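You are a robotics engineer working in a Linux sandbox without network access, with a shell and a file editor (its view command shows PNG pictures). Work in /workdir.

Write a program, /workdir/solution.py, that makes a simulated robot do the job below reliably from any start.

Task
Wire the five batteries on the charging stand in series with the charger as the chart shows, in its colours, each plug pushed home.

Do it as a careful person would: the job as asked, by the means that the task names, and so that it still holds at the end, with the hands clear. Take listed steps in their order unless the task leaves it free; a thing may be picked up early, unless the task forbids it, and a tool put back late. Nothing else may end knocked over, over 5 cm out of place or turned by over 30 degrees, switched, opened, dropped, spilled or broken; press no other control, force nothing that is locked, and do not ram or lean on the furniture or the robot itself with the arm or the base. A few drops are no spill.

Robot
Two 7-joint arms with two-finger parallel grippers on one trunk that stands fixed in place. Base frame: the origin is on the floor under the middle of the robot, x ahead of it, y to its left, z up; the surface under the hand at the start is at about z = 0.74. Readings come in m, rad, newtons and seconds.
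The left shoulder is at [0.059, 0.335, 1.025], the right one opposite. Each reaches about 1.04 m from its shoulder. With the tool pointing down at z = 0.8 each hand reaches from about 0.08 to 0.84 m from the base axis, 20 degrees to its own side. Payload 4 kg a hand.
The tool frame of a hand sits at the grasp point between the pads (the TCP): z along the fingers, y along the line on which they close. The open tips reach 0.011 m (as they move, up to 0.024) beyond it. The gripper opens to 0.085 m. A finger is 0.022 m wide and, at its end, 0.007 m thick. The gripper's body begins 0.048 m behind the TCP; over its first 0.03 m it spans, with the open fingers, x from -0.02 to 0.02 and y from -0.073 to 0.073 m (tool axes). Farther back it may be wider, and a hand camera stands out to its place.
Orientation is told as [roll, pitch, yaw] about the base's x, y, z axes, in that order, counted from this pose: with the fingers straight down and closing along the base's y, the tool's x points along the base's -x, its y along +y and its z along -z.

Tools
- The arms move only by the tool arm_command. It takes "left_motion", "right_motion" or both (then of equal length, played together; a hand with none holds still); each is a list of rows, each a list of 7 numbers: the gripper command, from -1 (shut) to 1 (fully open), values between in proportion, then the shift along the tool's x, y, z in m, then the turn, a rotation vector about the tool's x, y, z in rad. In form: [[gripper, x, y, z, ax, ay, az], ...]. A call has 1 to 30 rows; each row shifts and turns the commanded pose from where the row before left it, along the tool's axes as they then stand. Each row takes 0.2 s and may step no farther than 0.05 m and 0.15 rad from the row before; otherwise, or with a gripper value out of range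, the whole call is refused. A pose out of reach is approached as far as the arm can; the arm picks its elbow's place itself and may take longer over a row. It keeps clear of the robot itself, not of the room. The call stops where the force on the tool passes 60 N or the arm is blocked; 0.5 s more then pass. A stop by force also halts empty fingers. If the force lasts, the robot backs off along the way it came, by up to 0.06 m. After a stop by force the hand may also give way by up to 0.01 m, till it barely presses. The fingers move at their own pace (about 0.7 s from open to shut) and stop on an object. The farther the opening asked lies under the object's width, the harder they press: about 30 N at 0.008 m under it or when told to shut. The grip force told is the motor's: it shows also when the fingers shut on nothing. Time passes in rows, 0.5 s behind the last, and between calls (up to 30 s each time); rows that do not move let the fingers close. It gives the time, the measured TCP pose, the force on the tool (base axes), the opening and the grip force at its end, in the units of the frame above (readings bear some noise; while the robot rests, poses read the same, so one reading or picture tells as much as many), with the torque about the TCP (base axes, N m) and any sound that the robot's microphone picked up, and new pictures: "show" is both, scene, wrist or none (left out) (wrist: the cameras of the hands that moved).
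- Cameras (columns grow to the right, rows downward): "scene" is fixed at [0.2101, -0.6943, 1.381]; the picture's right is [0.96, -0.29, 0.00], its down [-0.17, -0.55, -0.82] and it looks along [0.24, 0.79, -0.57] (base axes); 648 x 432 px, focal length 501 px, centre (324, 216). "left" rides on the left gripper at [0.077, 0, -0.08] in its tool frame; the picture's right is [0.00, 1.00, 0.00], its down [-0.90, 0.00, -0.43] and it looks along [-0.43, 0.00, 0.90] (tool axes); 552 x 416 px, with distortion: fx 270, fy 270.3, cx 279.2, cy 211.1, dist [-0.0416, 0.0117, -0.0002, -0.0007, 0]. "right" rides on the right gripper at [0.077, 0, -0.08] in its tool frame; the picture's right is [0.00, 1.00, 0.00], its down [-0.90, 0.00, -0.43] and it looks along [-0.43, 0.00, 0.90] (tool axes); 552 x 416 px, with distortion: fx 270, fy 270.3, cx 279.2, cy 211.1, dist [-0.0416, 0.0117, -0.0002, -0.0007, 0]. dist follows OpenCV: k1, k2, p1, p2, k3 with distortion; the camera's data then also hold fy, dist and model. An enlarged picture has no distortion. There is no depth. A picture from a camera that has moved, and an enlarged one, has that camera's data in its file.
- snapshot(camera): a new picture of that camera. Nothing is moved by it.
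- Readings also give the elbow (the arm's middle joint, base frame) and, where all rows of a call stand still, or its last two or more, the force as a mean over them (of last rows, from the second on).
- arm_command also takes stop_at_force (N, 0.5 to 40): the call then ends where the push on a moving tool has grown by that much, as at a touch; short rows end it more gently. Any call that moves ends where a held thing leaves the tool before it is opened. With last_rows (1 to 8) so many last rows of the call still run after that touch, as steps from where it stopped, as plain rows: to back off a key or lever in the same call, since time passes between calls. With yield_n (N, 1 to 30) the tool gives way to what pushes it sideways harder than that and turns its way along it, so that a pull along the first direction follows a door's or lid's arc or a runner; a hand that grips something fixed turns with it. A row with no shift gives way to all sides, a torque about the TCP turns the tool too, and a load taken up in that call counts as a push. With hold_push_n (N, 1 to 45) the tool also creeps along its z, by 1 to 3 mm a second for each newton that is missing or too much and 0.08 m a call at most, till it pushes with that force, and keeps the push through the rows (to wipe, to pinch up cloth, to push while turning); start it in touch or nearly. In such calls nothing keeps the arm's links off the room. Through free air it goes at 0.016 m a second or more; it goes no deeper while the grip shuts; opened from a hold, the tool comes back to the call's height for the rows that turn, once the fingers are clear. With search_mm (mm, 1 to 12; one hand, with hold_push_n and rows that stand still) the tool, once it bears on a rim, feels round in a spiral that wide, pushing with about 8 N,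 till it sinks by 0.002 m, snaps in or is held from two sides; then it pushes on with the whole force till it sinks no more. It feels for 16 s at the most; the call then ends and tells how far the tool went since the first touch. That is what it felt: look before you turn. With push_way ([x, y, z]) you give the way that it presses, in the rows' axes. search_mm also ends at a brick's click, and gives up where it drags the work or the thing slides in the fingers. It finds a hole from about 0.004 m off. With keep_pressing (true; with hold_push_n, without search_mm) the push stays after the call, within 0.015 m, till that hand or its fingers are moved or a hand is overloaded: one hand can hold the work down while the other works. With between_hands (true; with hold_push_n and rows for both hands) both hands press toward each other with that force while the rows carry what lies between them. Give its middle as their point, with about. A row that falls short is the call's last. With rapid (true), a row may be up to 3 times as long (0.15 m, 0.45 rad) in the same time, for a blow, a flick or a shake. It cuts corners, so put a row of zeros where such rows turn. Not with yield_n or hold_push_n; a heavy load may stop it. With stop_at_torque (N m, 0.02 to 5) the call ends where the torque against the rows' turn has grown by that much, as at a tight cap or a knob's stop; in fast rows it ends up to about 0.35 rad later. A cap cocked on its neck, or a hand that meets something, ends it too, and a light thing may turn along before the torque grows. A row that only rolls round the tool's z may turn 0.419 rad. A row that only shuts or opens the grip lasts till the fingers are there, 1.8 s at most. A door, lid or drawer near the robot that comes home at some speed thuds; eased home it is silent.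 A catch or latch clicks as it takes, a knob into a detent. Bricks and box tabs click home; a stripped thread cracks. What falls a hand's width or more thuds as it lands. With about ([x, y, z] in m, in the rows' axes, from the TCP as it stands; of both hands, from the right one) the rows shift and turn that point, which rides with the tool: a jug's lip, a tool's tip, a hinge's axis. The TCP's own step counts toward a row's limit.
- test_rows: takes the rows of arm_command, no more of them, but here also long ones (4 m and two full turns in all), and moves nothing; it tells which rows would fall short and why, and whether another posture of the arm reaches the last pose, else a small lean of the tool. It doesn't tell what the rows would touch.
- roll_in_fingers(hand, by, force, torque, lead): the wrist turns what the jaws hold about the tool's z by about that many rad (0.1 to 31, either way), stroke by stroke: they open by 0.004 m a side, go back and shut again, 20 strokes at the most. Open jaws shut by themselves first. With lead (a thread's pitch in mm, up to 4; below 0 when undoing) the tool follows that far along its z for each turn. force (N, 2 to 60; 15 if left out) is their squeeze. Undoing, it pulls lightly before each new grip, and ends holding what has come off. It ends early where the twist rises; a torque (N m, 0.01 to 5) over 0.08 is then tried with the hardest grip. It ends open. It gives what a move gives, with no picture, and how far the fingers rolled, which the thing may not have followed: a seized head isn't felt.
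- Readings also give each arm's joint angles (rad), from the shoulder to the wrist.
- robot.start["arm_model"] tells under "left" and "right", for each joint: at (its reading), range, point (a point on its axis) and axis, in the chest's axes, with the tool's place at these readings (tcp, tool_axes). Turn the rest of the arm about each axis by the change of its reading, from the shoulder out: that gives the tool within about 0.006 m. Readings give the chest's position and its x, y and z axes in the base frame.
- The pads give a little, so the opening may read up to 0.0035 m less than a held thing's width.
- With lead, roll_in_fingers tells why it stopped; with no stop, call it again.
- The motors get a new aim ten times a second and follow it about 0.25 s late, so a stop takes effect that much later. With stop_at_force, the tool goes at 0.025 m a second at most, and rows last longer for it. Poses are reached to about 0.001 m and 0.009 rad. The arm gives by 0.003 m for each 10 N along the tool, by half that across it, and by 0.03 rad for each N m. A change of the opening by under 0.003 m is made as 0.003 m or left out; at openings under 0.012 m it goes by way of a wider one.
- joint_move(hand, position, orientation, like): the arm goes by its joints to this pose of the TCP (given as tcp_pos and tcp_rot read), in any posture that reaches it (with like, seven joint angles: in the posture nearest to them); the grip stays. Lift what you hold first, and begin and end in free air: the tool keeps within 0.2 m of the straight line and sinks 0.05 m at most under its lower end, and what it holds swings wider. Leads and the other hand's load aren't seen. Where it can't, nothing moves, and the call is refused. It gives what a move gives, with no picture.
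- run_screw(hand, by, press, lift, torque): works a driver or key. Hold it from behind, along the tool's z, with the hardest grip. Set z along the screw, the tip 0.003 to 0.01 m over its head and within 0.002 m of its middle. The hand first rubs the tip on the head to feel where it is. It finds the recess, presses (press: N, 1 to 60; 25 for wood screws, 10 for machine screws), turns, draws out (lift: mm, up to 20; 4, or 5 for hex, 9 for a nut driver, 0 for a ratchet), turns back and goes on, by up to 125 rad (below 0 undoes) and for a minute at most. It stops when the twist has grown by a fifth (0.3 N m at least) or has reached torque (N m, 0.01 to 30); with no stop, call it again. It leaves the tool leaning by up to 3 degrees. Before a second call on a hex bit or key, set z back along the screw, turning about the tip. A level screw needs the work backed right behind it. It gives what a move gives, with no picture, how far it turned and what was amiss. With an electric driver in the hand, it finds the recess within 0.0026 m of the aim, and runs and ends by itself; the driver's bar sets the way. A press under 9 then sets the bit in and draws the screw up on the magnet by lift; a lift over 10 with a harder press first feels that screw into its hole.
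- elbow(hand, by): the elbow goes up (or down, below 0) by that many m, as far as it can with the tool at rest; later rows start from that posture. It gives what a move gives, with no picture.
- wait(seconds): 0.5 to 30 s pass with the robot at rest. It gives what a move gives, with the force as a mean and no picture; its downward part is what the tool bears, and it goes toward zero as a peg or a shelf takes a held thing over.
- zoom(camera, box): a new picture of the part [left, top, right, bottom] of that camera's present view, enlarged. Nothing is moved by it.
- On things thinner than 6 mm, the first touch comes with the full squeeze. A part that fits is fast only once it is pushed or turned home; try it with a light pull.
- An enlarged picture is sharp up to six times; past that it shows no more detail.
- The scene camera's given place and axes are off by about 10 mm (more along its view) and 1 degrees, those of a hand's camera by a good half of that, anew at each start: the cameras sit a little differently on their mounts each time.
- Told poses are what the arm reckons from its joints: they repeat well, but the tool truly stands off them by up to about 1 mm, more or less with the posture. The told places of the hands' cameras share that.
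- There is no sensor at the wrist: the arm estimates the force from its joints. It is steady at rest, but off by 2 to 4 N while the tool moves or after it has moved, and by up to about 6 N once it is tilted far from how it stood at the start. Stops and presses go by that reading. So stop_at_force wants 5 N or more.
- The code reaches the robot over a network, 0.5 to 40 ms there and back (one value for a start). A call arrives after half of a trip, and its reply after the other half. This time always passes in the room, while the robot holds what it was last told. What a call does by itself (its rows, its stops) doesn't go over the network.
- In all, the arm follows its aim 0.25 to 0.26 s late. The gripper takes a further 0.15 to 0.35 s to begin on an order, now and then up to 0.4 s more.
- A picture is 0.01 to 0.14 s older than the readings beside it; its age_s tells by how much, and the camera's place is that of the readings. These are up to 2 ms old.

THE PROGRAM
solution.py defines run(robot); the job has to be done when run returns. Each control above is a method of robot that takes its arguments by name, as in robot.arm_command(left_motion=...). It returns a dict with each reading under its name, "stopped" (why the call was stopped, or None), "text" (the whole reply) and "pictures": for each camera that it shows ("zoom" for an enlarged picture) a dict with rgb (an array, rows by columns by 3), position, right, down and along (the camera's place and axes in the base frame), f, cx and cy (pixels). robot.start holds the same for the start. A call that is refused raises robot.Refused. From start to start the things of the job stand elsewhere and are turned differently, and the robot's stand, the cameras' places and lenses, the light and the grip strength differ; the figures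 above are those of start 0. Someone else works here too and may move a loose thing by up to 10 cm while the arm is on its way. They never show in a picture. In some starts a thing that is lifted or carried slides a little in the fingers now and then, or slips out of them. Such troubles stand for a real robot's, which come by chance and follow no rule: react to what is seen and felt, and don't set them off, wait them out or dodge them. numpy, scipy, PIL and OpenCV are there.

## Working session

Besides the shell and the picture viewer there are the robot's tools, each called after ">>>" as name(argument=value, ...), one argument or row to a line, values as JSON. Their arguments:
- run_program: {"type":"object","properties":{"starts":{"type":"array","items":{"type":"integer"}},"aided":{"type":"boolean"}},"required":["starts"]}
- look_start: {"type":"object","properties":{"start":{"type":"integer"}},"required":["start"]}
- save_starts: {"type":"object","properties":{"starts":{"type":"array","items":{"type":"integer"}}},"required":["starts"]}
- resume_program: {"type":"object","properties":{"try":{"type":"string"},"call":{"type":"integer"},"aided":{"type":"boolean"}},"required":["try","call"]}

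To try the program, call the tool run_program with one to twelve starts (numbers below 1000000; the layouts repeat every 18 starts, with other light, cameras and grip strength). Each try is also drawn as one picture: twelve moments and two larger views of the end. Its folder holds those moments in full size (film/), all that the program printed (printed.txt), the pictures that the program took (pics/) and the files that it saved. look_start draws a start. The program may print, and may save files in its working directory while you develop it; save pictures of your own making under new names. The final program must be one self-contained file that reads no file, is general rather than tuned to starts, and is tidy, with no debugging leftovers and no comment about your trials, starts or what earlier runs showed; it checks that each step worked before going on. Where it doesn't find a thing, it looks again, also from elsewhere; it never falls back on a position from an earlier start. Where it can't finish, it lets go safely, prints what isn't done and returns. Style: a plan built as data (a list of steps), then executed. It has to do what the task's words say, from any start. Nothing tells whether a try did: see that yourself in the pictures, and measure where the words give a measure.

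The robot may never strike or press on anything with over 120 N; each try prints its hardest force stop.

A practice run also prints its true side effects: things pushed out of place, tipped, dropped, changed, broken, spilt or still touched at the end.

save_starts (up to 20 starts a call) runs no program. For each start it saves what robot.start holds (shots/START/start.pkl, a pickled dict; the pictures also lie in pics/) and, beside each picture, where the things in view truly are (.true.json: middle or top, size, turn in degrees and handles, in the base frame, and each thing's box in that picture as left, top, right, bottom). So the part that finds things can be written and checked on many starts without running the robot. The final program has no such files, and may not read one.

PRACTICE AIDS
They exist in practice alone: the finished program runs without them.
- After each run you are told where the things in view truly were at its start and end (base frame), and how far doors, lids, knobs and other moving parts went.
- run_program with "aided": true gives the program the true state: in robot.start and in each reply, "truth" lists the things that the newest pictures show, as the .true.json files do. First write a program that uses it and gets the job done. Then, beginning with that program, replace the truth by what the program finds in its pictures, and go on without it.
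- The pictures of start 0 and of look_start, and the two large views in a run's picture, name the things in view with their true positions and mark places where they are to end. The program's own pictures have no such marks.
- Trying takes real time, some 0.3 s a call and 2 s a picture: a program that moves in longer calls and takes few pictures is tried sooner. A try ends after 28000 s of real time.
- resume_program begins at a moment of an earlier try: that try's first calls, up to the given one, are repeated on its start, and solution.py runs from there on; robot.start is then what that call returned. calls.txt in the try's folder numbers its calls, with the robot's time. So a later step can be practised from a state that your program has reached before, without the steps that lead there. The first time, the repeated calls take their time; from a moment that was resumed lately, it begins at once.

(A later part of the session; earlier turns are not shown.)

```bash
mkdir -p /workdir/dev; cd /workdir; cat > dev/base.py <<'EOF'
import numpy as np, cv2, pickle, time
from scipy.spatial.transform import Rotation as Rot
np.set_printoptions(precision=4,suppress=True,linewidth=160)
DOWN=np.diag([-1.,1.,-1.])
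def rpy(r): return Rot.from_euler('xyz',r).as_matrix()@DOWN
def ori(tilt,yaw=0,roll=0): return rpy([roll,-tilt,yaw])
class B:
    def __init__(s,robot):
        s.r=robot; s.last=robot.start; s.grip={'left':1.,'right':1.}; s.log=[]
    def pose(s,h): return np.array(s.last[h+'_tcp_pos']), rpy(s.last[h+'_tcp_rot'])
    def rows(s,h,p,R,g=None,step=.045,astep=.14):
        p0,R0=s.pose(h)
        if g is not None: s.grip[h]=g
        rv=Rot.from_matrix(R0.T@R).as_rotvec()
        n=int(max(1,np.ceil(np.linalg.norm(p-p0)/step),np.ceil(np.linalg.norm(rv)/astep)))
        out=[]
        for i in range(n):
            Ri=R0@Rot.from_rotvec(rv*i/n).as_matrix()
            out.append([s.grip[h],*(Ri.T@(p-p0)/n),*(rv/n)])
        return [[float(x) for x in r] for r in out]
    def go(s,h,p,R,g=None,step=.045,**kw):
        p=np.array(p,float)
        t=time.time()
        s.last=s.r.arm_command(**{h+'_motion':s.rows(h,p,R,g,step)},**kw)
        p1,R1=s.pose(h)
        print('go',h,p,'err',p1-p,Rot.from_matrix(R1@R.T).as_rotvec(),'F',s.last[h+'_ft_force'],'op',s.last[h+'_opening'],s.last['stopped'],'t',s.last['time'],round(time.time()-t,2))
        return s.last
    def snap(s,cam,tag,box=None):
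        r=s.r.snapshot(camera=cam) if box is None else s.r.zoom(camera=cam,box=list(box))
        pic=r['pictures'][cam if box is None else 'zoom']
        s.log.append(dict(tag=tag,cam=cam,box=box,pic=pic,pose={h:s.pose(h) for h in('left','right')},read={k:v for k,v in s.last.items() if k not in('pictures','arm_model')}))
        return r
    def save(s): pickle.dump(s.log,open('log.pkl','wb'))
EOF
cat > dev/e1.py <<'EOF'
def run(robot):
    b=B(robot)
    r=b.go('left',[.42,.15,.95],ori(.5)); print(r['text'])
    r=b.snap('left','a'); print(r['text'],r.keys())
    b.go('left',[.47,.12,.83],ori(.7))
    b.snap('left','b')
    r=b.snap('left','bz',[138,104,414,312]); print(r['text'],{k:(v if k!='rgb' else v.shape) for k,v in r['pictures']['zoom'].items()})
    b.go('left',[.47,.0,.83],ori(.7))
    b.snap('left','c')
    b.snap('left','cz',[138,104,414,312])
    b.go('left',[.50,.077,.82],ori(.0),g=-.4)
    b.snap('left','d')
    b.snap('left','dz',[184,139,368,277])
    b.go('left',[.46,.077,.80],ori(.45),g=-.4)
    b.snap('left','e')
    b.snap('scene','s')
    b.snap('scene','sz',[250,100,466,244])
    b.save()
EOF
cat dev/base.py dev/e1.py > solution.py
```

```text
(no output)
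```

>>> run_program(
  starts=[0],
  aided=true,
)

```text
start 0: the program ran to its end; ended at 9 s after 15 calls; force stops 0; side effects: none; picture: runs/002_start0/film.png
truly, at the start (base frame, m): red lead middle [0.326, 0.207, 0.743]; red plug middle [0.42, 0.239, 0.747], turned -81.0 degrees; red plug middle [0.424, 0.21, 0.747], turned -77.0 degrees; blue lead middle [0.262, 0.2, 0.745]; blue plug middle [0.344, 0.258, 0.747], turned -66.0 degrees; blue plug middle [0.362, 0.211, 0.747], turned -73.0 degrees; blue lead middle [0.392, 0.082, 0.743]; blue plug middle [0.491, 0.098, 0.747], turned -93.0 degrees; blue plug middle [0.488, 0.056, 0.747], turned -93.0 degrees; blue lead middle [0.319, -0.042, 0.743]; blue plug middle [0.408, 0.003, 0.747], turned -74.0 degrees; blue plug middle [0.419, -0.038, 0.747], turned -78.0 degrees; blue lead middle [0.318, -0.215, 0.743]; blue plug middle [0.418, -0.22, 0.747], turned -105.0 degrees; blue plug middle [0.407, -0.26, 0.747], turned -105.0 degrees; black lead middle [0.29, -0.159, 0.746]
truly, at the end (base frame, m): red lead middle [0.326, 0.207, 0.743]; red plug middle [0.42, 0.239, 0.747], turned -81.0 degrees; red plug middle [0.424, 0.21, 0.747], turned -77.0 degrees; blue lead middle [0.262, 0.2, 0.745]; blue plug middle [0.344, 0.258, 0.747], turned -66.0 degrees; blue plug middle [0.362, 0.211, 0.747], turned -73.0 degrees; blue lead middle [0.392, 0.082, 0.743]; blue plug middle [0.491, 0.098, 0.747], turned -93.0 degrees; blue plug middle [0.488, 0.056, 0.747], turned -93.0 degrees; blue lead middle [0.319, -0.042, 0.743]; blue plug middle [0.408, 0.003, 0.747], turned -74.0 degrees; blue plug middle [0.419, -0.038, 0.747], turned -78.0 degrees; blue lead middle [0.318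, -0.215, 0.743]; blue plug middle [0.418, -0.22, 0.747], turned -105.0 degrees; blue plug middle [0.407, -0.26, 0.747], turned -105.0 degrees; black lead middle [0.29, -0.159, 0.746]
go left [0.42 0.15 0.95] err [0.     0.0001 0.0002] [ 0.0035 -0.001  -0.0021] F [0.1, -1.3, -0.8] op 0.0851 None t 1.9 0.82
time: 1.9
left_tcp_pos: [0.42, 0.1501, 0.9502]
left_tcp_rot: [0.004, -0.501, -0.004]
left_ft_force: [0.1, -1.3, -0.8]
left_wrist_torque: [0.14, -0.08, 0.25]
left_opening: 0.0851
left_grasp_force: 0.0
left_joint angles: [0.073, 0.188, -0.716, 2.201, 0.895, 0.606, 1.681]
left_elbow: [0.135, 0.3309, 1.439]
right_tcp_pos: [0.4219, -0.1817, 1.1216]
right_tcp_rot: [0.0, -0.002, -0.002]
right_ft_force: [0.5, -0.6, -0.5]
right_wrist_torque: [0.1, 0.11, -0.03]
right_opening: 0.0851
right_grasp_force: 0.0
right_joint angles: [-0.218, 0.267, -0.817, 1.393, 0.194, 1.562, 2.559]
right_elbow: [0.1631, -0.3601, 1.432]
left joints allow a turn about the tool's z of: [1.745, -4.887]
chest position: [0.0, 0.0001, 1.0249]
chest axes: [[1.0, 0.0, 0.0], [0.0, 1.0, 0.0], [0.0, 0.0, 1.0]]
taken dict_keys(['stopped', 'text', 'taken', 'truth', 'pictures'])
go left [0.47 0.12 0.83] err [-0.0004 -0.0007  0.    ] [-0.0015  0.005   0.0027] F [0.0, 0.6, -1.7] op 0.0851 None t 3.9 0.78
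1.97 times; it has an f, cx and cy of its own {'position': array([0.3597, 0.1196, 0.8416]), 'right': array([-0.0019,  1.    , -0.0017]), 'down': array([0.417 , 0.0024, 0.9089]), 'along': array([ 0.9089,  0.001 , -0.417 ]), 'f': 531.5, 'cx': 282.1, 'cy': 214.7, 'age_s': 0.118, 'rgb': (417, 552, 3)}
go left [0.47 0.   0.83] err [-0.0001 -0.0006  0.0004] [-0.0038 -0.003   0.0018] F [0.3, -0.8, -1.9] op 0.0851 None t 5.1 0.5
go left [0.5   0.077 0.82 ] err [0.0011 0.0011 0.    ] [ 0.     0.    -0.001] F [0.3, 0.8, -0.3] op 0.0256 None t 7.3 0.82
go left [0.46  0.077 0.8  ] err [-0.0009 -0.0006  0.0001] [-0.0036 -0.004   0.0003] F [0.8, 0.3, -0.3] op 0.0256 None t 9.0 0.66
```

```bash
cd /workdir; ls runs/002_start0 runs/002_start0/*/; cat runs/002_start0/calls.txt | cut -c1-200; cat > dev/mont.py <<'EOF'
import sys,glob
from PIL import Image, ImageDraw
def mont(files,out,cols=3,scale=1.):
    ims=[Image.open(f).convert('RGB') for f in files]
    w=int(max(i.size[0] for i in ims)*scale);h=int(max(i.size[1] for i in ims)*scale)
    M=Image.new('RGB',(cols*w,((len(ims)+cols-1)//cols)*h))
    for i,im in enumerate(ims):
        im=im.resize((int(im.size[0]*scale),int(im.size[1]*scale)),Image.LANCZOS)
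        ImageDraw.Draw(im).text((3,3),files[i].split('/')[-1],fill=(255,255,0))
        M.paste(im,((i%cols)*w,(i//cols)*h))
    M.save(out)
if __name__=='__main__':
    mont(sys.argv[4:],sys.argv[1],int(sys.argv[2]),float(sys.argv[3]))
EOF
python3 dev/mont.py pics/m.png 3 1 $(ls runs/002_start0/pics/*.png | tail -10)
```

```text
runs/002_start0:
calls.txt
film
film.png
log.pkl
pics
printed.txt
solution.py

runs/002_start0/film/:
00_0s.png
01_0s.png
02_5s.png
03_5s.png
04_5s.png
05_5s.png
06_9s.png
07_9s.png
08_9s.png
09_9s.png
10_9s.png
11_9s.png

runs/002_start0/pics/:
000_left.json
000_left.png
000_right.json
000_right.png
000_scene.json
000_scene.png
002_left.json
002_left.png
004_left.json
004_left.png
005_zoom.json
005_zoom.png
008_left.json
008_left.png
009_zoom.json
009_zoom.png
011_left.json
011_left.png
012_zoom.json
012_zoom.png
014_left.json
014_left.png
015_scene.json
015_scene.png
016_zoom.json
016_zoom.png
1 1.9 s arm_command
2 2.0 s snapshot
3 3.9 s arm_command
4 3.9 s snapshot
5 4.0 s zoom
6 5.1 s arm_command
7 5.2 s snapshot
8 5.2 s zoom
9 7.3 s arm_command
10 7.3 s snapshot
11 7.4 s zoom
12 9.0 s arm_command
13 9.0 s snapshot
14 9.1 s snapshot
15 9.2 s zoom
```

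View /workdir/pics/m.png

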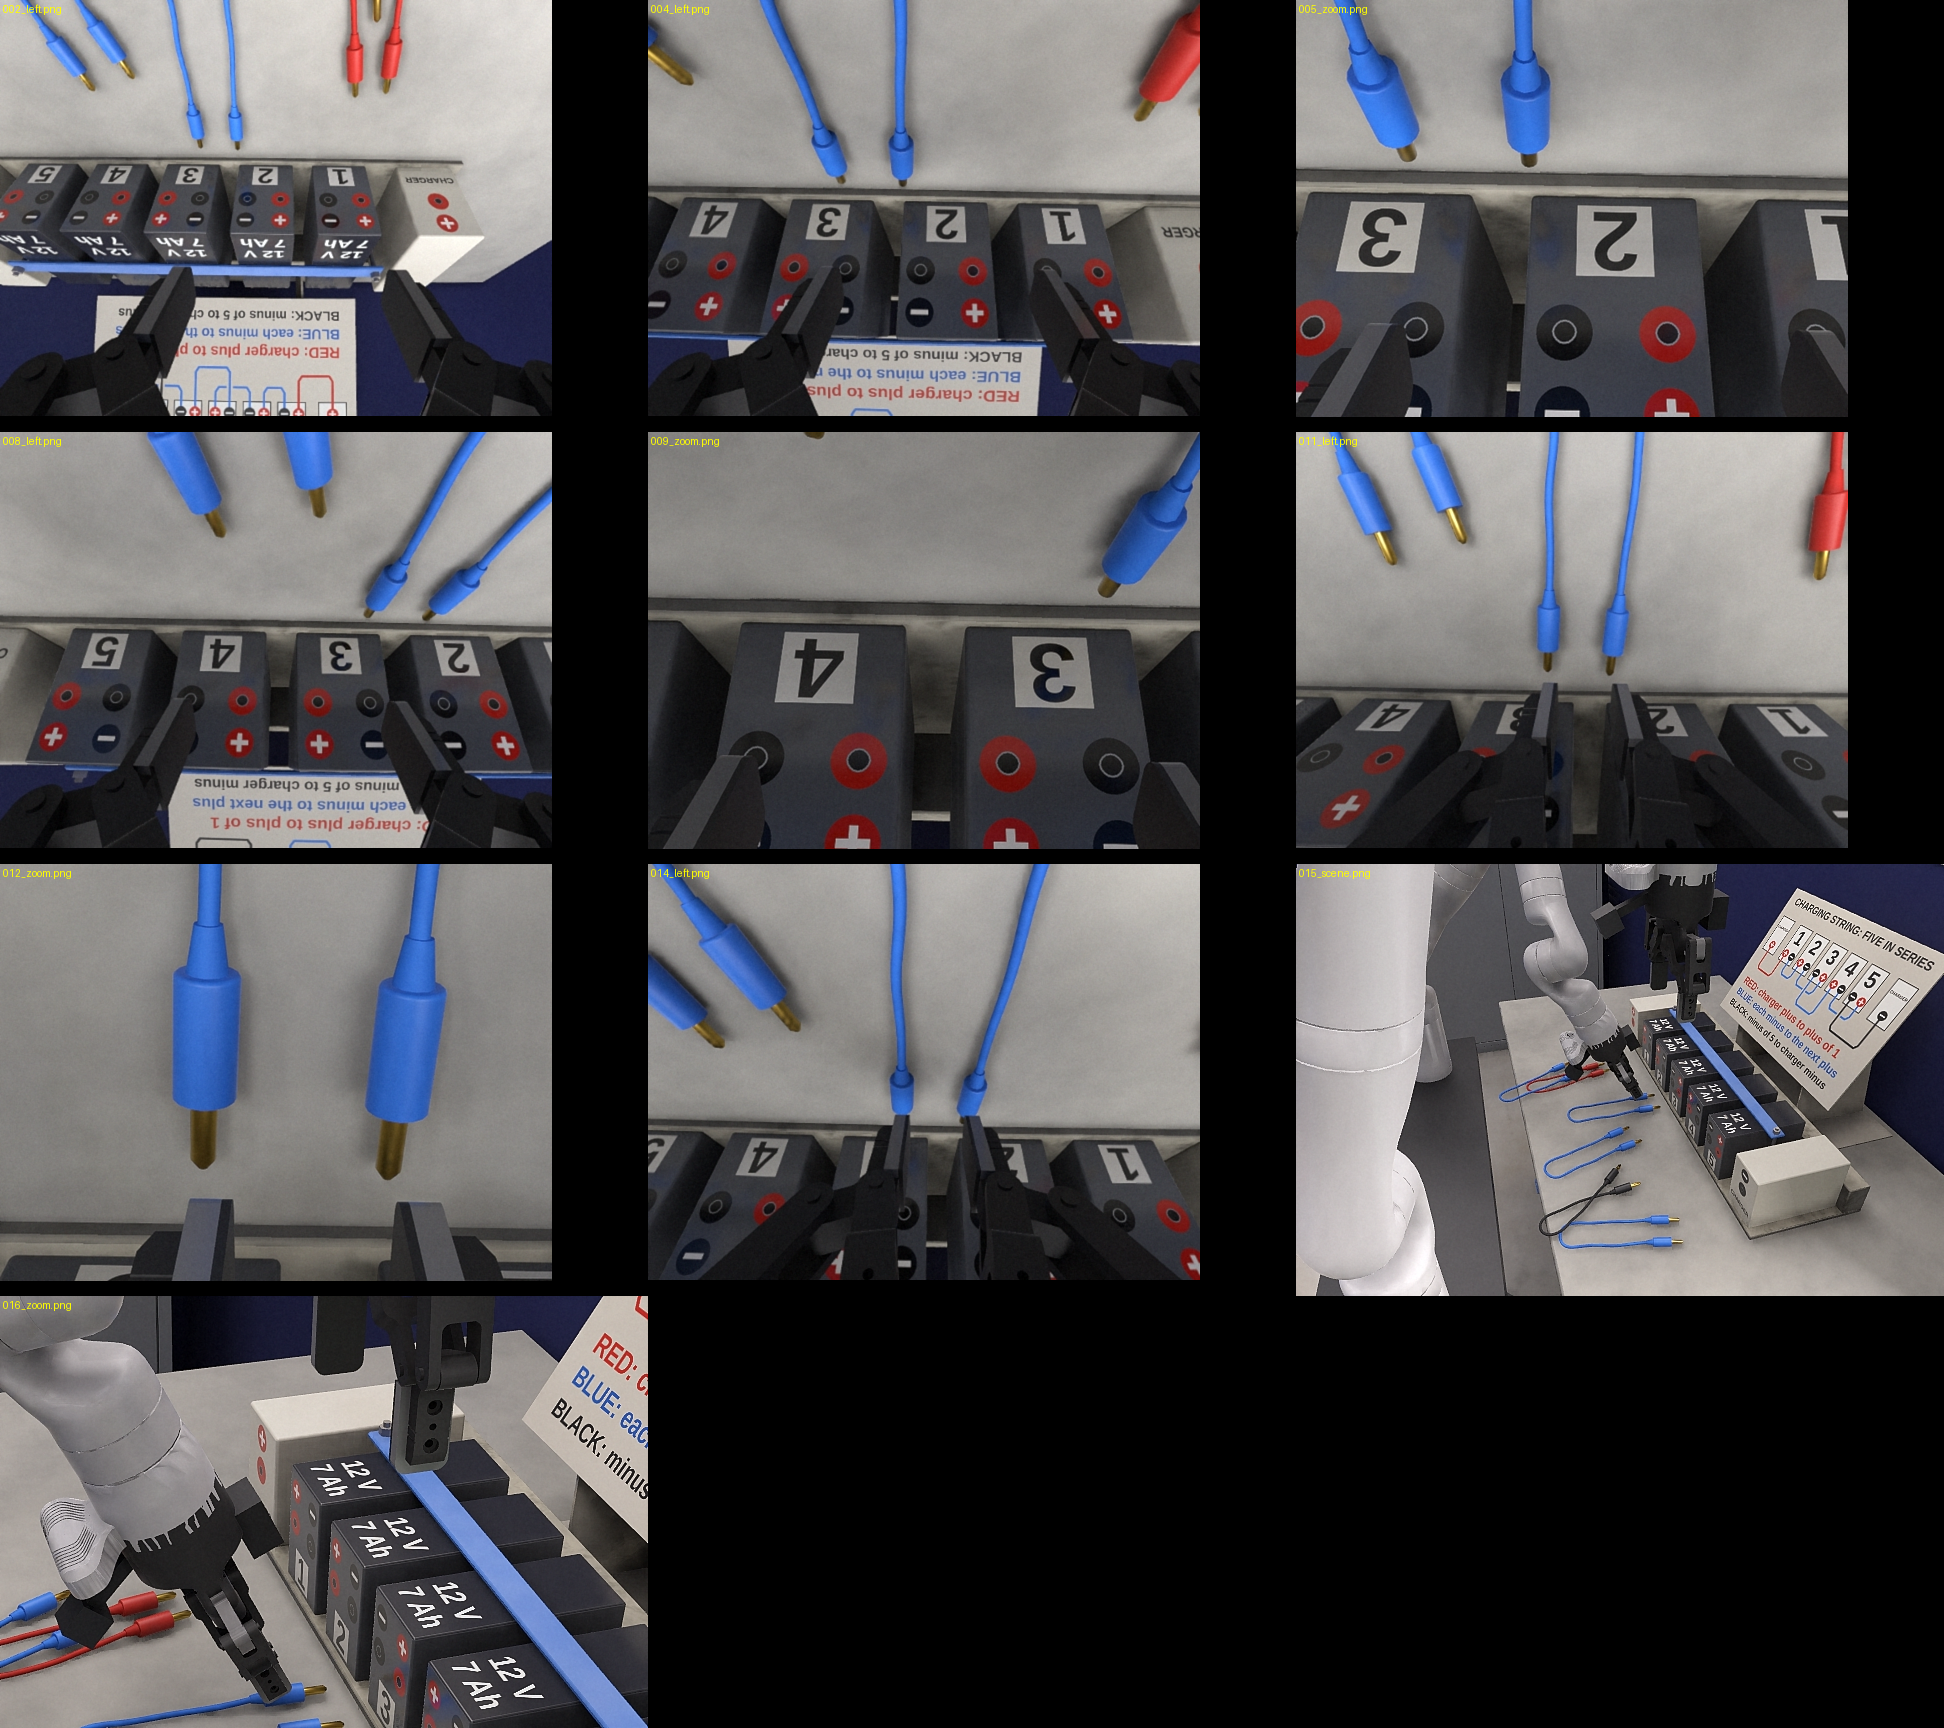

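```bash
cd /workdir; cat > dev/e2.py <<'EOF'
def look(target,dist,tilt,yaw,spin=0):
    R=ori(tilt,yaw)@Rot.from_rotvec([0,0,spin]).as_matrix()
    along=R@np.array([-.43,0,.90]); cam=np.array(target)-dist*along
    return cam-R@np.array([.077,0,-.08]),R
def run(robot):
    b=B(robot)
    for h,sg in (('left',1),('right',-1)):
        p0,R0=b.pose(h)
        for y,d,t,yaw,sp in [(.0,.33,.45,0,0),(.17,.25,.6,0,0),(.17,.25,.5,.5,0),(.17,.25,.5,-.5,0),(.17,.25,.2,0,0),(.17,.25,.5,0,.6),(.17,.25,.5,0,-.6),(.0,.25,.6,0,0),(-.12,.25,.6,-.3,0)]:
            p,R=look([.585,.03+sg*y,.83],d,t,sg*yaw,sp)
            b.go(h,p,R)
            b.snap(h,'n'); b.snap(h,'z',[138,70,414,278])
        b.go(h,[.40,sg*.4,1.05],R0)
    b.save()
EOF
cat dev/base.py dev/e2.py > solution.py
cat > dev/geo.py <<'EOF'
import numpy as np, cv2, pickle
from scipy.spatial.transform import Rotation as Rot
np.set_printoptions(precision=4,suppress=True,linewidth=160)
def cam(pic): return np.array(pic['position']),np.array([pic['right'],pic['down'],pic['along']]).T
def K(pic): return np.array([[pic['f'],0,pic['cx']],[0,pic.get('fy',pic['f']),pic['cy']],[0,0,1.]]),np.array(pic.get('dist',[0,0,0,0,0]),float)
def ray(pic,uv):
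    k,d=K(pic); n=cv2.undistortPoints(np.array(uv,float).reshape(-1,1,2),k,d).reshape(-1,2)
    c,R=cam(pic); v=np.c_[n,np.ones(len(n))]@R.T
    return c,v/np.linalg.norm(v,axis=1)[:,None]
def tri(obs):
    A=np.zeros((3,3));b=np.zeros(3)
    for pic,uv in obs:
        c,v=ray(pic,[uv]); P=np.eye(3)-np.outer(v[0],v[0]); A+=P;b+=P@c
    return np.linalg.solve(A,b)
EOF
python3 -c "
import sys; sys.path.insert(0,'dev')
from geo import *
L={l['tag']:l['pic'] for l in pickle.load(open('runs/002_start0/log.pkl','rb'))}
print(tri([(L['a'],(281,199)),(L['b'],(324,271)),(L['c'],(493,272))]))
print(tri([(L['a'],(281,219)),(L['b'],(326,313)),(L['c'],(505,313))]))
print(tri([(L['a'],(247,199)),(L['b'],(272,270)),(L['c'],(440,271))]))
print(tri([(L['a'],(166,197)),(L['b'],(146,267)),(L['c'],(317,270))]))
"
```

```text
[0.5452 0.1514 0.8021]
[0.5445 0.1508 0.8292]
[0.547  0.1146 0.8008]
[0.5434 0.0268 0.8004]
```

```bash
cd /workdir; sed -i 's/\[.585,.03+sg\*y,.83\]/[.545,.04+sg*y,.82]/' dev/e2.py; cat dev/base.py dev/e2.py > solution.py
```

```text
(no output)
```

>>> run_program(
  starts=[0],
)

```text
start 0: the program ran to its end; ended at 40 s after 56 calls; force stops 0; side effects: none; picture: runs/003_start0/film.png
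truly, at the start (base frame, m): red lead middle [0.326, 0.207, 0.743]; red plug middle [0.42, 0.239, 0.747], turned -81.0 degrees; red plug middle [0.424, 0.21, 0.747], turned -77.0 degrees; blue lead middle [0.262, 0.2, 0.745]; blue plug middle [0.344, 0.258, 0.747], turned -66.0 degrees; blue plug middle [0.362, 0.211, 0.747], turned -73.0 degrees; blue lead middle [0.392, 0.082, 0.743]; blue plug middle [0.491, 0.098, 0.747], turned -93.0 degrees; blue plug middle [0.488, 0.056, 0.747], turned -93.0 degrees; blue lead middle [0.319, -0.042, 0.743]; blue plug middle [0.408, 0.003, 0.747], turned -74.0 degrees; blue plug middle [0.419, -0.038, 0.747], turned -78.0 degrees; blue lead middle [0.318, -0.215, 0.743]; blue plug middle [0.418, -0.22, 0.747], turned -105.0 degrees; blue plug middle [0.407, -0.26, 0.747], turned -105.0 degrees; black lead middle [0.29, -0.159, 0.746]
truly, at the end (base frame, m): red lead middle [0.326, 0.207, 0.743]; red plug middle [0.42, 0.239, 0.747], turned -81.0 degrees; red plug middle [0.424, 0.21, 0.747], turned -77.0 degrees; blue lead middle [0.262, 0.2, 0.745]; blue plug middle [0.344, 0.258, 0.747], turned -66.0 degrees; blue plug middle [0.362, 0.211, 0.747], turned -73.0 degrees; blue lead middle [0.392, 0.082, 0.743]; blue plug middle [0.491, 0.098, 0.747], turned -93.0 degrees; blue plug middle [0.488, 0.056, 0.747], turned -93.0 degrees; blue lead middle [0.319, -0.042, 0.743]; blue plug middle [0.408, 0.003, 0.747], turned -74.0 degrees; blue plug middle [0.419, -0.038, 0.747], turned -78.0 degrees; blue lead middle [0.318, -0.215, 0.743]; blue plug middle [0.418, -0.22, 0.747], turned -105.0 degrees; blue plug middle [0.407, -0.26, 0.747], turned -105.0 degrees; black lead middle [0.29, -0.159, 0.746]
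0002  0.0005  0.    ] [-0.0025 -0.      0.0003] F [-0.7, 0.6, -1.2] op 0.0851 None t 3.8 0.73
go left [0.4605 0.1638 0.9326] err [-0.0001 -0.0005 -0.    ] [-0.0026 -0.0026 -0.0009] F [1.0, 0.3, -1.3] op 0.0851 None t 5.5 0.7
go left [0.4605 0.2562 0.9326] err [ 0.0005 -0.0007  0.0011] [ 0.004   0.0001 -0.0061] F [-0.2, -0.3, 0.1] op 0.0851 None t 8.1 1.09
go left [0.4863 0.21   0.9561] err [-0.0004  0.0006 -0.0005] [-0.     0.006  0.007] F [0.2, -0.3, -1.5] op 0.0851 None t 9.8 0.65
go left [0.4534 0.2272 0.9352] err [ 0.0003  0.0001 -0.0009] [-0.0041 -0.0034 -0.0033] F [0.9, -1.2, -1.2] op 0.0851 None t 11.4 0.6
go left [0.4534 0.1928 0.9352] err [ 0.0007 -0.0002  0.0003] [ 0.0014 -0.003   0.0025] F [0.3, -0.3, -1.9] op 0.0851 None t 13.9 0.91
go left [0.438  0.04   0.9225] err [-0.0002  0.     -0.0002] [ 0.0025  0.005  -0.0033] F [-0.2, 0.5, -1.3] op 0.0851 None t 15.6 0.64
go left [ 0.4427 -0.0484  0.9225] err [ 0.0008 -0.0001  0.0008] [ 0.0058 -0.0008  0.0019] F [-0.5, -1.1, -1.9] op 0.0851 None t 16.9 0.49
go left [0.4  0.4  1.05] err [-0.001   0.0012 -0.0035] [-0.009 -0.005 -0.002] F [1.6, 0.4, -1.2] op 0.0851 None t 19.8 1.1
go right [0.3922 0.04   0.9872] err [-0.0006 -0.0001 -0.0005] [-0.0036  0.003   0.0003] F [-0.3, -1.7, -2.4] op 0.0851 None t 21.6 0.7
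go right [ 0.438  -0.13    0.9225] err [ 0.0007 -0.0007 -0.0005] [0.0008 0.002  0.0026] F [1.3, -0.1, -2.9] op 0.0851 None t 23.2 0.63
go right [ 0.4605 -0.0838  0.9326] err [-0.      0.0006  0.0004] [ 0.0025 -0.0082 -0.0056] F [-1.3, -3.1, -2.8] op 0.0851 None t 24.7 0.55
go right [ 0.4605 -0.1762  0.9326] err [-0.0001 -0.     -0.0001] [ 0.0025 -0.0009  0.006 ] F [-1.3, -1.4, -1.8] op 0.0851 None t 27.1 0.86
go right [ 0.4863 -0.13    0.9561] err [0.0008 0.0009 0.    ] [ 0.     0.004 -0.005] F [1.4, -4.4, -2.3] op 0.0851 None t 28.7 0.65
go right [ 0.4534 -0.1128  0.9352] err [ 0.0001 -0.0007  0.0003] [-0.0011  0.0019 -0.0007] F [0.5, -0.8, -2.7] op 0.0851 None t 30.5 1.19
go right [ 0.4534 -0.1472  0.9352] err [-0.0007 -0.0002 -0.0005] [-0.002  -0.0031  0.0033] F [-1.0, -1.1, -1.7] op 0.0851 None t 33.1 2.28
go right [0.438  0.04   0.9225] err [0.     0.0011 0.0006] [ 0.     0.007 -0.003] F [1.5, -3.4, -3.5] op 0.0851 None t 34.8 1.69
go right [0.4427 0.1284 0.9225] err [ 0.0004 -0.0007 -0.0003] [ 0.0012 -0.0038  0.004 ] F [0.1, -2.8, -3.5] op 0.0851 None t 36.2 1.16
go right [ 0.4  -0.4   1.05] err [-0.0012  0.0003  0.0006] [ 0.005 -0.005  0.   ] F [-1.8, 0.1, -3.0] op 0.0851 None t 40.2 3.59
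```

```bash
cd /workdir; ls runs; python3 dev/mont.py pics/m.png 5 .7 $(ls runs/003_start0/pics/*left.png runs/003_start0/pics/*right.png)
```

```text
002_start0
003_start0
```

View /workdir/pics/m.png

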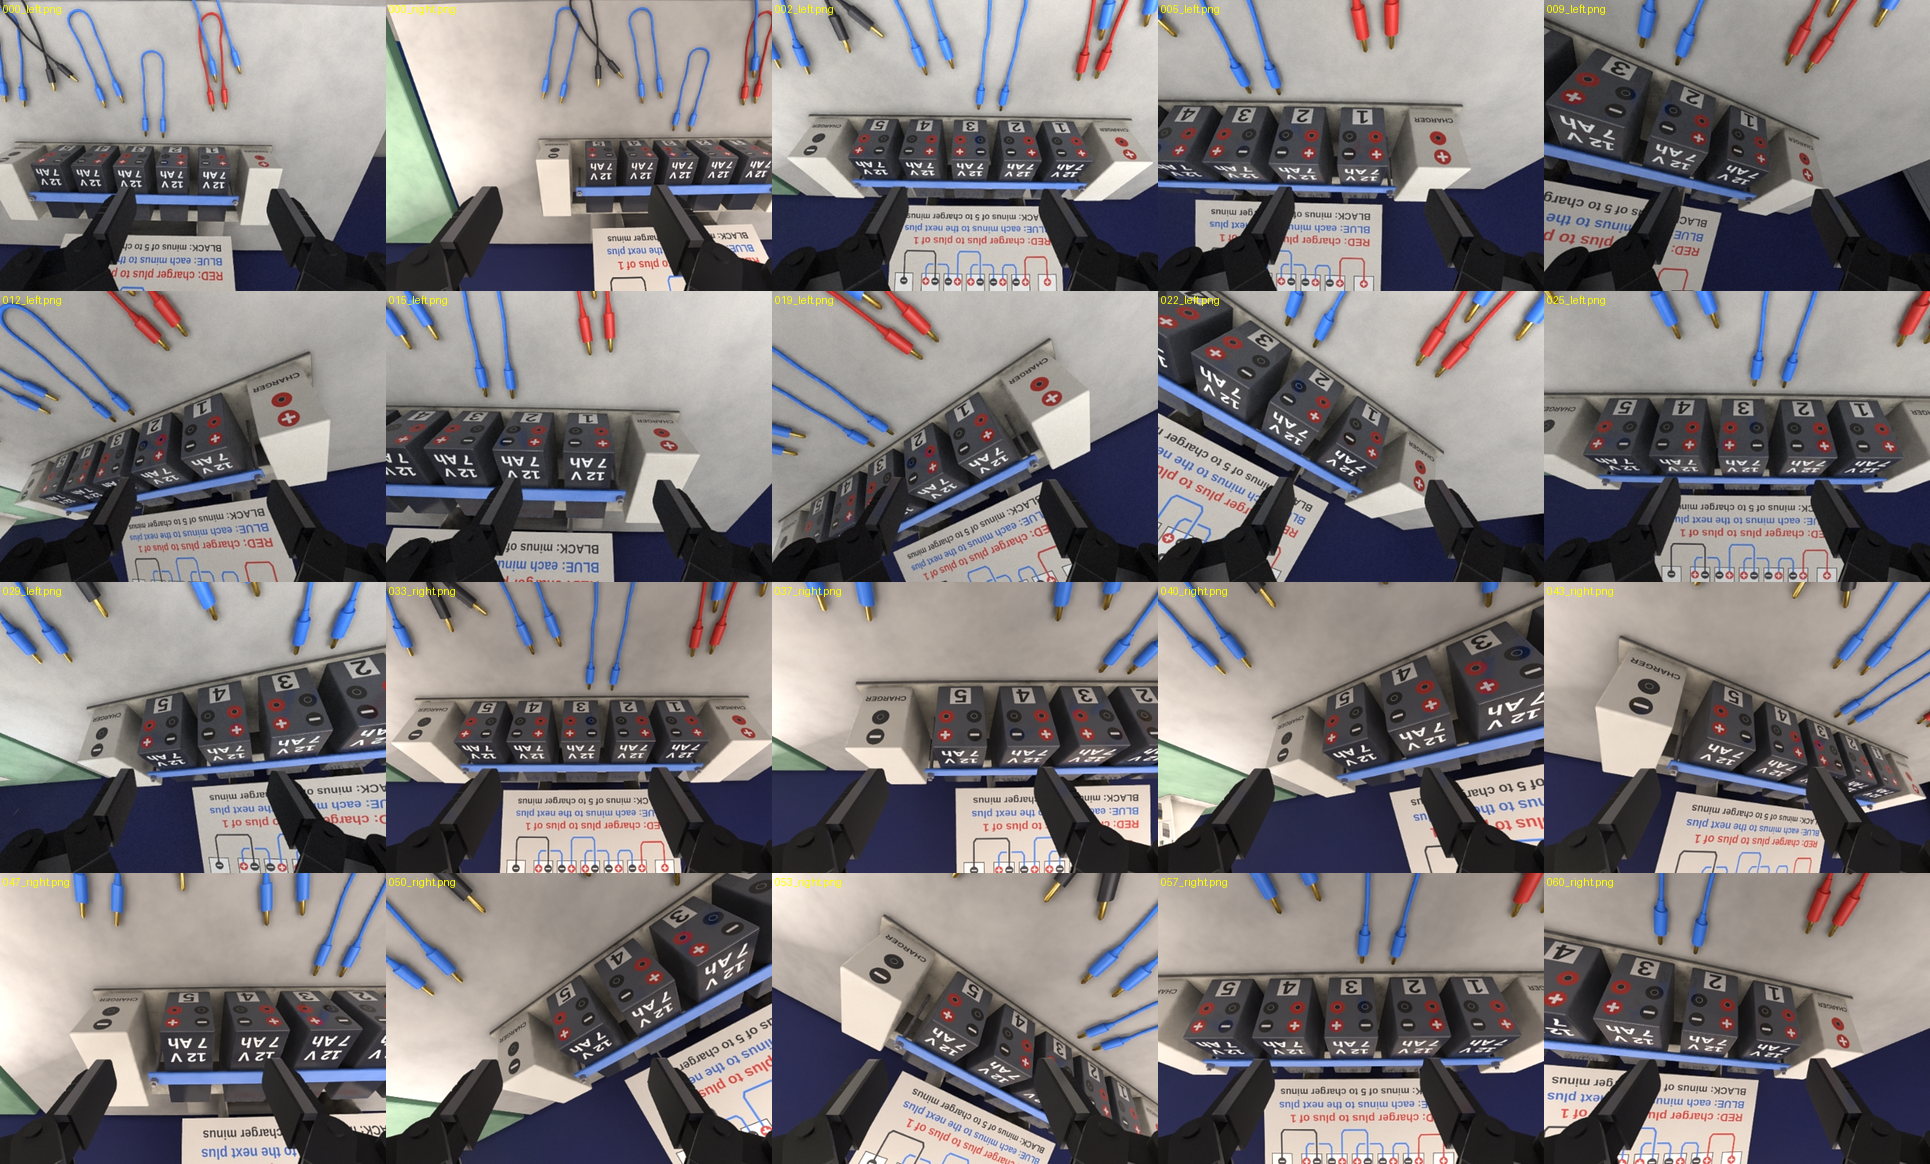

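```bash
cd /workdir; cat >> dev/geo.py <<'EOF'
DOWN=np.diag([-1.,1.,-1.])
def proj(pic,P,cR=None):
    c,R=cR if cR is not None else cam(pic); k,d=K(pic)
    q=(np.asarray(P)-c)@R; x=q[...,0]/q[...,2]; y=q[...,1]/q[...,2]; r2=x*x+y*y
    s=1+r2*(d[0]+r2*(d[1]+r2*d[4]))
    return np.stack([k[0,0]*(x*s+2*d[2]*x*y+d[3]*(r2+2*x*x))+k[0,2],k[1,1]*(y*s+d[2]*(r2+2*y*y)+2*d[3]*x*y)+k[1,2]],-1)
def rect(pic,o,u,v,w,h,res,cR=None):
    a,b=np.meshgrid((np.arange(w)-(w-1)/2)*res,(np.arange(h)-(h-1)/2)*res)
    P=np.array(o)+a[...,None]*np.array(u)+b[...,None]*np.array(v)
    m=proj(pic,P,cR).astype(np.float32)
    return cv2.remap(pic['rgb'],m[...,0],m[...,1],cv2.INTER_LINEAR)
EOF
cat > dev/ba0.py <<'EOF'
import sys; sys.path.insert(0,'dev')
from geo import *
from scipy.optimize import least_squares
L=pickle.load(open('runs/003_start0/log.pkl','rb'))
ims=[rect(L[i]['pic'],[.545,.04,.80],[0,-1,0],[0,0,-1],1400,280,.0005) for i in (0,1,14,15,18)]
cv2.imwrite('pics/m.png',np.vstack(ims)[...,::-1])
for l in L[:4]:
    p,R=l['pose'][l['cam']]; c,Rc=cam(l['pic']); print(R.T@(c-p),(R.T@Rc).ravel(),l['pic']['f'],l['pic']['cx'],l['pic']['cy'])
EOF
python3 dev/ba0.py
```

```text
[ 0.0771  0.0004 -0.08  ] [-0.0001 -0.9021 -0.4317  1.      0.0002 -0.0005  0.0005 -0.4317  0.9021] 270.0 279.2 211.1
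[ 0.077   0.0004 -0.0801] [-0.0001 -0.9019 -0.432   1.      0.0003 -0.0007  0.0008 -0.432   0.9019] 529.6 282.0 283.0
[ 0.0772  0.0006 -0.0796] [-0.0015 -0.9021 -0.4315  1.     -0.0011 -0.0011  0.0006 -0.4315  0.9021] 270.0 279.2 211.1
[ 0.0771  0.0004 -0.0796] [-0.0018 -0.9019 -0.4319  1.     -0.0015 -0.001   0.0003 -0.4319  0.9019] 529.6 282.0 283.0
```

View /workdir/pics/m.png

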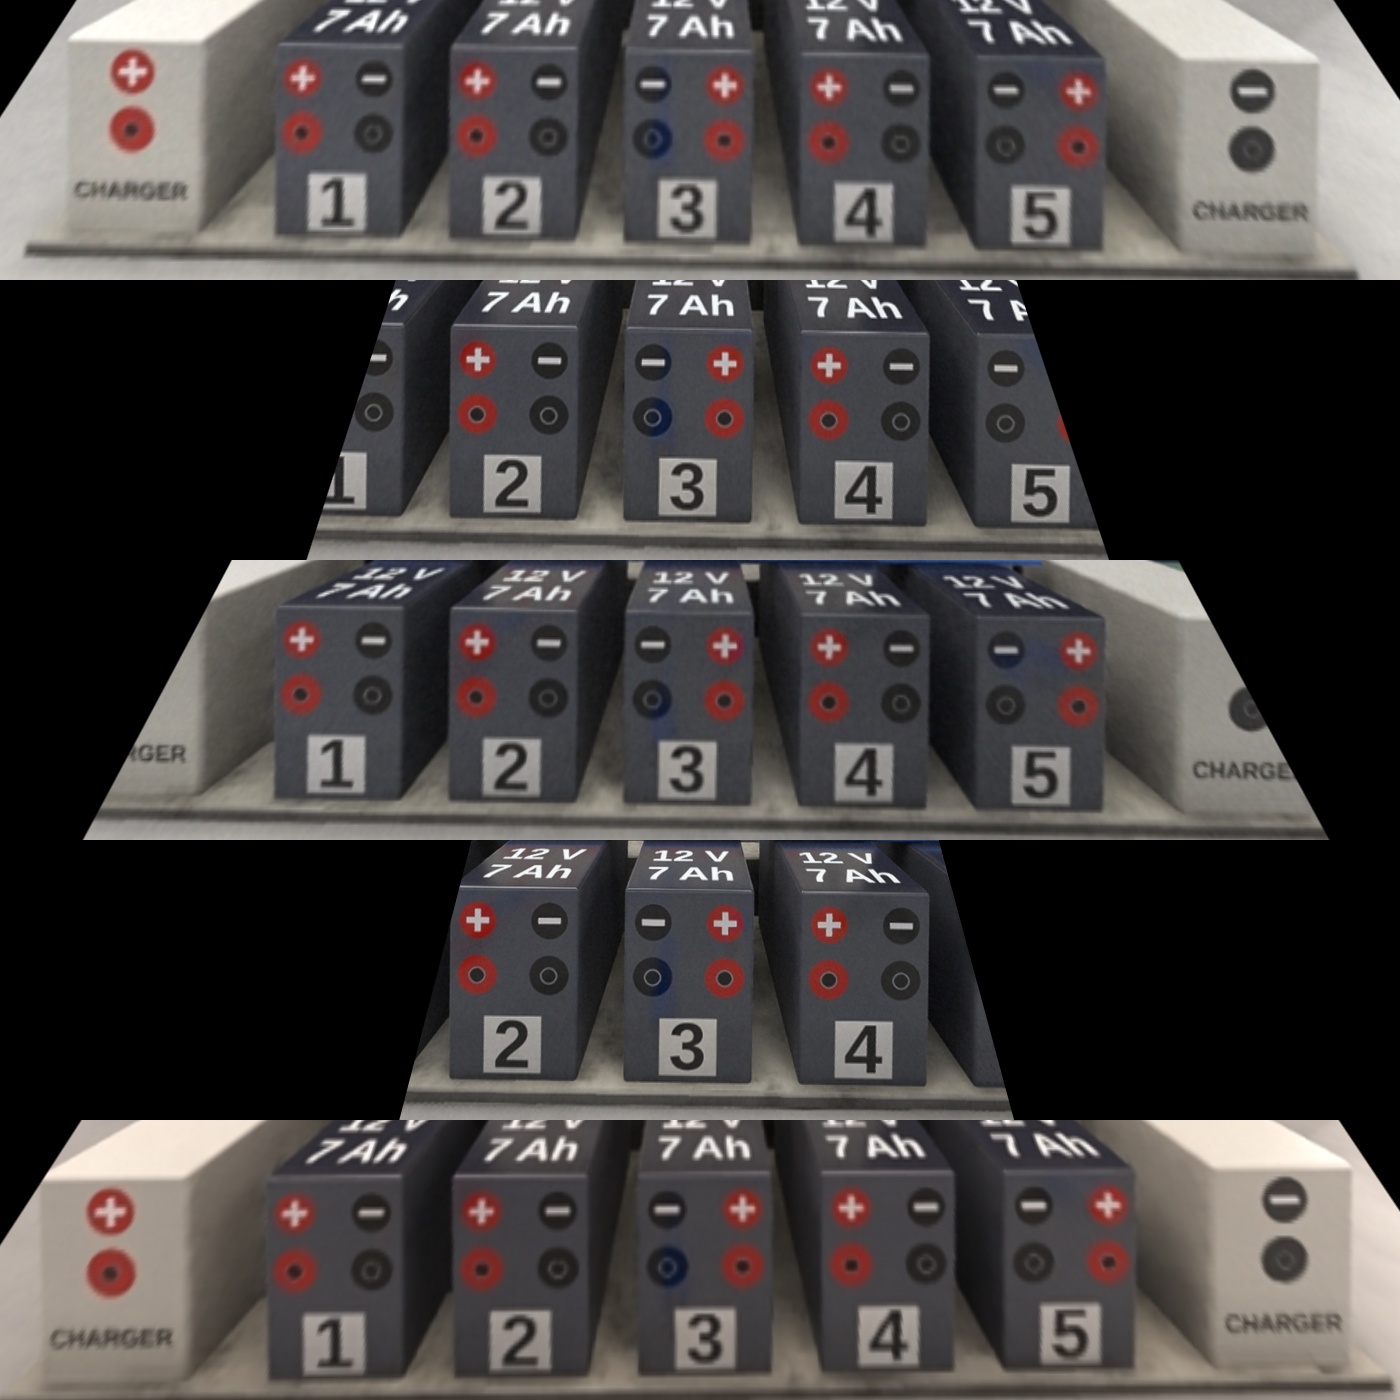

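```bash
cd /workdir; cat > dev/ba1.py <<'EOF'
import sys; sys.path.insert(0,'dev')
from geo import *
from scipy.optimize import least_squares
L=pickle.load(open('runs/003_start0/log.pkl','rb'))
RES=.00025
def tmpl(kind):
    n=44; a,b=np.meshgrid(np.arange(-n,n+1)*RES*1e3,np.arange(-n,n+1)*RES*1e3); r=np.hypot(a,b)
    bar=lambda a,b:(abs(a)<6)&(abs(b)<1.5)
    if kind=='plus': t=(bar(a,b)|bar(b,a))*1.; t=t[12:-12,12:-12]
    if kind=='minus': t=bar(a,b)*1.; t=t[16:-16,12:-12]
    if kind=='red': t=((r<10)&(r>3.9))*1.
    if kind=='black': t=(abs(r-3.8)<.4)*1.; t=t[20:-20,20:-20]
    return cv2.GaussianBlur(t.astype(np.float32),(0,0),1.5)
def find(pic,P,kind,cR=None,w=.012):
    t=tmpl(kind); m=int(w/RES)
    u,v=np.array([0,-1,0.]),np.array([0,0,-1.])
    uv=proj(pic,P,cR)
    if not(20<uv[0]<532 and 20<uv[1]<396): return None
    im=rect(pic,P,u,v,t.shape[1]+2*m,t.shape[0]+2*m,RES,cR).astype(np.float32)
    ch=(im[...,0]-im[...,1])/(im.sum(2)+30) if kind=='red' else im[...,1]
    s=cv2.matchTemplate(ch,t,cv2.TM_CCOEFF_NORMED); i,j=np.unravel_index(s.argmax(),s.shape)
    if not(0<i<2*m and 0<j<2*m) or s.max()<.7: return None
    dj=(s[i,j-1]-s[i,j+1])/(2*(s[i,j-1]-2*s[i,j]+s[i,j+1])); di=(s[i-1,j]-s[i+1,j])/(2*(s[i-1,j]-2*s[i,j]+s[i+1,j]))
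    return proj(pic,P+u*(j+dj-m)*RES+v*(i+di-m)*RES,cR),s.max()
cols=[(.285,1)]+[(.18-.09*k+s*.018,(s>0)!=(k in(2,4))) for k in range(5) for s in(1,-1)]+[(-.285,0)]
pts=[];kinds=[]
for y,p in cols:
    pts+= [[.545,.045+y,.80],[.545,.045+y,.828]]; kinds+=['red','plus'] if p else ['black','minus']
pts=np.array(pts)
def cc(l,x):
    c,R=cam(l['pic']); o=0 if l['cam']=='left' else 6
    return c+R@x[o:o+3],R@Rot.from_rotvec(x[o+3:o+6]).as_matrix()
x=np.zeros(12)
for it in range(3):
    obs=[]
    for l in L:
        for k,P in enumerate(pts):
            r=find(l['pic'],P,kinds[k],cc(l,x),.014 if it==0 else .005)
            if r: obs.append((l,k,r[0],r[1]))
    by={}
    for o in obs: by.setdefault(id(o[0]),[]).append(o)
    def res(z):
        P=z[12:].reshape(-1,3)
        return np.concatenate([((proj(g[0][0]['pic'],P[[o[1] for o in g]],cc(g[0][0],z))-[o[2] for o in g])/g[0][0]['pic']['f']*270).ravel() for g in by.values()]+[(P-pts).ravel()])
    s=least_squares(res,np.r_[x,pts.ravel()],loss='soft_l1',f_scale=.3,x_scale=.001)
    x=s.x[:12]; pts=s.x[12:].reshape(-1,3); print(len(obs),np.median(abs(s.fun)),x)
for k,P in enumerate(pts): print(kinds[k],P,sum(o[1]==k for o in obs),np.round(np.mean([o[3] for o in obs if o[1]==k]),2))
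i=0
for g in by.values():
    r=s.fun[i:i+2*len(g)].reshape(-1,2); i+=2*len(g); print(g[0][0]['cam'],g[0][0]['tag'],len(g),np.round(np.median(r,0),2),np.round(r.std(0),2))
np.save('dev/cal0.npy',x)
EOF
python3 dev/ba1.py
```

```text
479 0.290172190237044 [-0.0052 -0.0007 -0.0042  0.0026 -0.0003 -0.0144  0.0055  0.0001  0.0082 -0.0001 -0.0052  0.0074]
491 0.2835829550524708 [-0.0052 -0.0007 -0.0041  0.0028 -0.0003 -0.0143  0.0057 -0.0002  0.0085 -0.001  -0.006   0.0074]
491 0.2888689100968094 [-0.0052 -0.0007 -0.0042  0.0028 -0.0004 -0.0144  0.0057 -0.0002  0.0085 -0.001  -0.0059  0.0074]
red [0.5404 0.3205 0.8019] 15 0.87
plus [0.5399 0.3201 0.8313] 11 0.89
red [0.5404 0.2344 0.8019] 19 0.93
plus [0.5403 0.2344 0.8293] 19 0.95
black [0.5401 0.1985 0.8019] 18 0.89
minus [0.5403 0.1984 0.8293] 19 0.96
red [0.5406 0.1465 0.8017] 23 0.94
plus [0.5407 0.1465 0.8291] 24 0.96
black [0.5404 0.1105 0.8016] 24 0.88
minus [0.5408 0.1105 0.829 ] 24 0.96
black [0.5413 0.0582 0.801 ] 22 0.87
minus [0.5416 0.0584 0.8283] 21 0.96
red [0.5418 0.0221 0.8007] 24 0.93
plus [0.5418 0.0222 0.8282] 22 0.96
red [ 0.5413 -0.0299  0.8011] 28 0.93
plus [ 0.5413 -0.0298  0.8284] 25 0.96
black [ 0.5411 -0.066   0.801 ] 22 0.91
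minus [ 0.5413 -0.0659  0.8284] 24 0.96
black [ 0.5413 -0.1181  0.8008] 20 0.9
minus [ 0.5416 -0.118   0.8282] 21 0.95
red [ 0.5417 -0.1543  0.8007] 19 0.93
plus [ 0.5415 -0.1542  0.8282] 19 0.96
black [ 0.5413 -0.2406  0.8008] 15 0.86
minus [ 0.5418 -0.2408  0.8297] 13 0.89
left n 24 [0.02 0.06] [0.14 0.12]
left z 14 [ 0.15 -0.5 ] [0.07 0.11]
left n 16 [-0.96 -0.07] [0.29 0.37]
left z 9 [ 0.19 -0.7 ] [0.06 0.04]
left n 14 [-0.32  0.1 ] [0.11 0.14]
left z 10 [-0.55  0.03] [0.05 0.13]
left n 18 [-0.13  0.99] [0.39 0.39]
left z 12 [-0.72  0.61] [0.26 0.07]
left n 16 [1.04 0.25] [0.21 0.36]
left z 9 [ 0.71 -0.28] [0.12 0.11]
left n 17 [ 0.41 -0.25] [0.31 0.11]
left z 11 [ 0.19 -0.34] [0.11 0.06]
left n 15 [ 0.15 -0.09] [0.13 0.08]
left z 9 [-0.21 -0.25] [0.05 0.06]
left n 20 [0.02 0.56] [0.09 0.3 ]
left z 12 [ 0.15 -0.46] [0.09 0.24]
left n 16 [-0.26  0.01] [0.23 0.23]
left z 10 [0.29 0.19] [0.28 0.14]
right n 24 [-0.91  0.2 ] [0.29 0.16]
right z 13 [ 0.09 -1.02] [0.17 0.04]
right n 14 [ 0.75 -0.28] [0.16 0.13]
right z 10 [-0.23 -0.63] [0.11 0.07]
right n 13 [1.33 0.58] [0.61 0.63]
right z 10 [-0.15 -0.18] [0.19 0.12]
right n 16 [0.84 0.25] [0.4  0.33]
right z 11 [0.26 0.09] [0.15 0.26]
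right n 14 [0.14 0.48] [0.45 0.21]
right z 9 [-0.06  0.3 ] [0.05 0.1 ]
right n 14 [-1.07 -0.12] [0.36 0.32]
right z 9 [-0.58 -0.27] [0.18 0.16]
right n 16 [-0.27 -0.03] [0.23 0.17]
right z 9 [-0.48 -0.64] [0.14 0.12]
right n 20 [-0.52  0.56] [0.25 0.14]
right z 12 [-0.04  0.08] [0.16 0.13]
right n 15 [ 1.46 -0.04] [0.4  0.09]
right z 10 [ 0.36 -0.43] [0.13 0.07]
```

```bash
cd /workdir; cat > dev/e3.py <<'EOF'
def look(target,dist,tilt,yaw,spin=0):
    R=ori(tilt,yaw)@Rot.from_rotvec([0,0,spin]).as_matrix()
    along=R@np.array([-.43,0,.90]); cam=np.array(target)-dist*along
    return cam-R@np.array([.077,0,-.08]),R
def run(robot):
    b=B(robot); h='left'
    for y,d,t,yaw,sp in [(.17,.25,.6,0,0),(.17,.25,.5,.5,0),(.17,.25,.5,-.5,0)]:
        p,R=look([.545,.04+y,.82],d,t,yaw,sp)
        b.go(h,p,R)
        b.snap(h,'n'); b.snap(h,'z',[138,70,414,278]); b.snap(h,'n'); b.snap(h,'z',[138,70,414,278])
        b.last=robot.wait(seconds=1)
        b.snap(h,'wn'); b.snap(h,'wz',[138,70,414,278]); b.snap(h,'wn'); b.snap(h,'wz',[138,70,414,278])
        for i in range(3):
            b.last=robot.arm_command(left_motion=[[1,0,0,0,0,0,0]]); print('zero',b.last['left_tcp_pos'],b.last['left_tcp_rot'])
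        b.go(h,p,R);b.go(h,p,R);b.go(h,p,R)
    b.save()
EOF
cat dev/base.py dev/e3.py > solution.py
```

```text
(no output)
```

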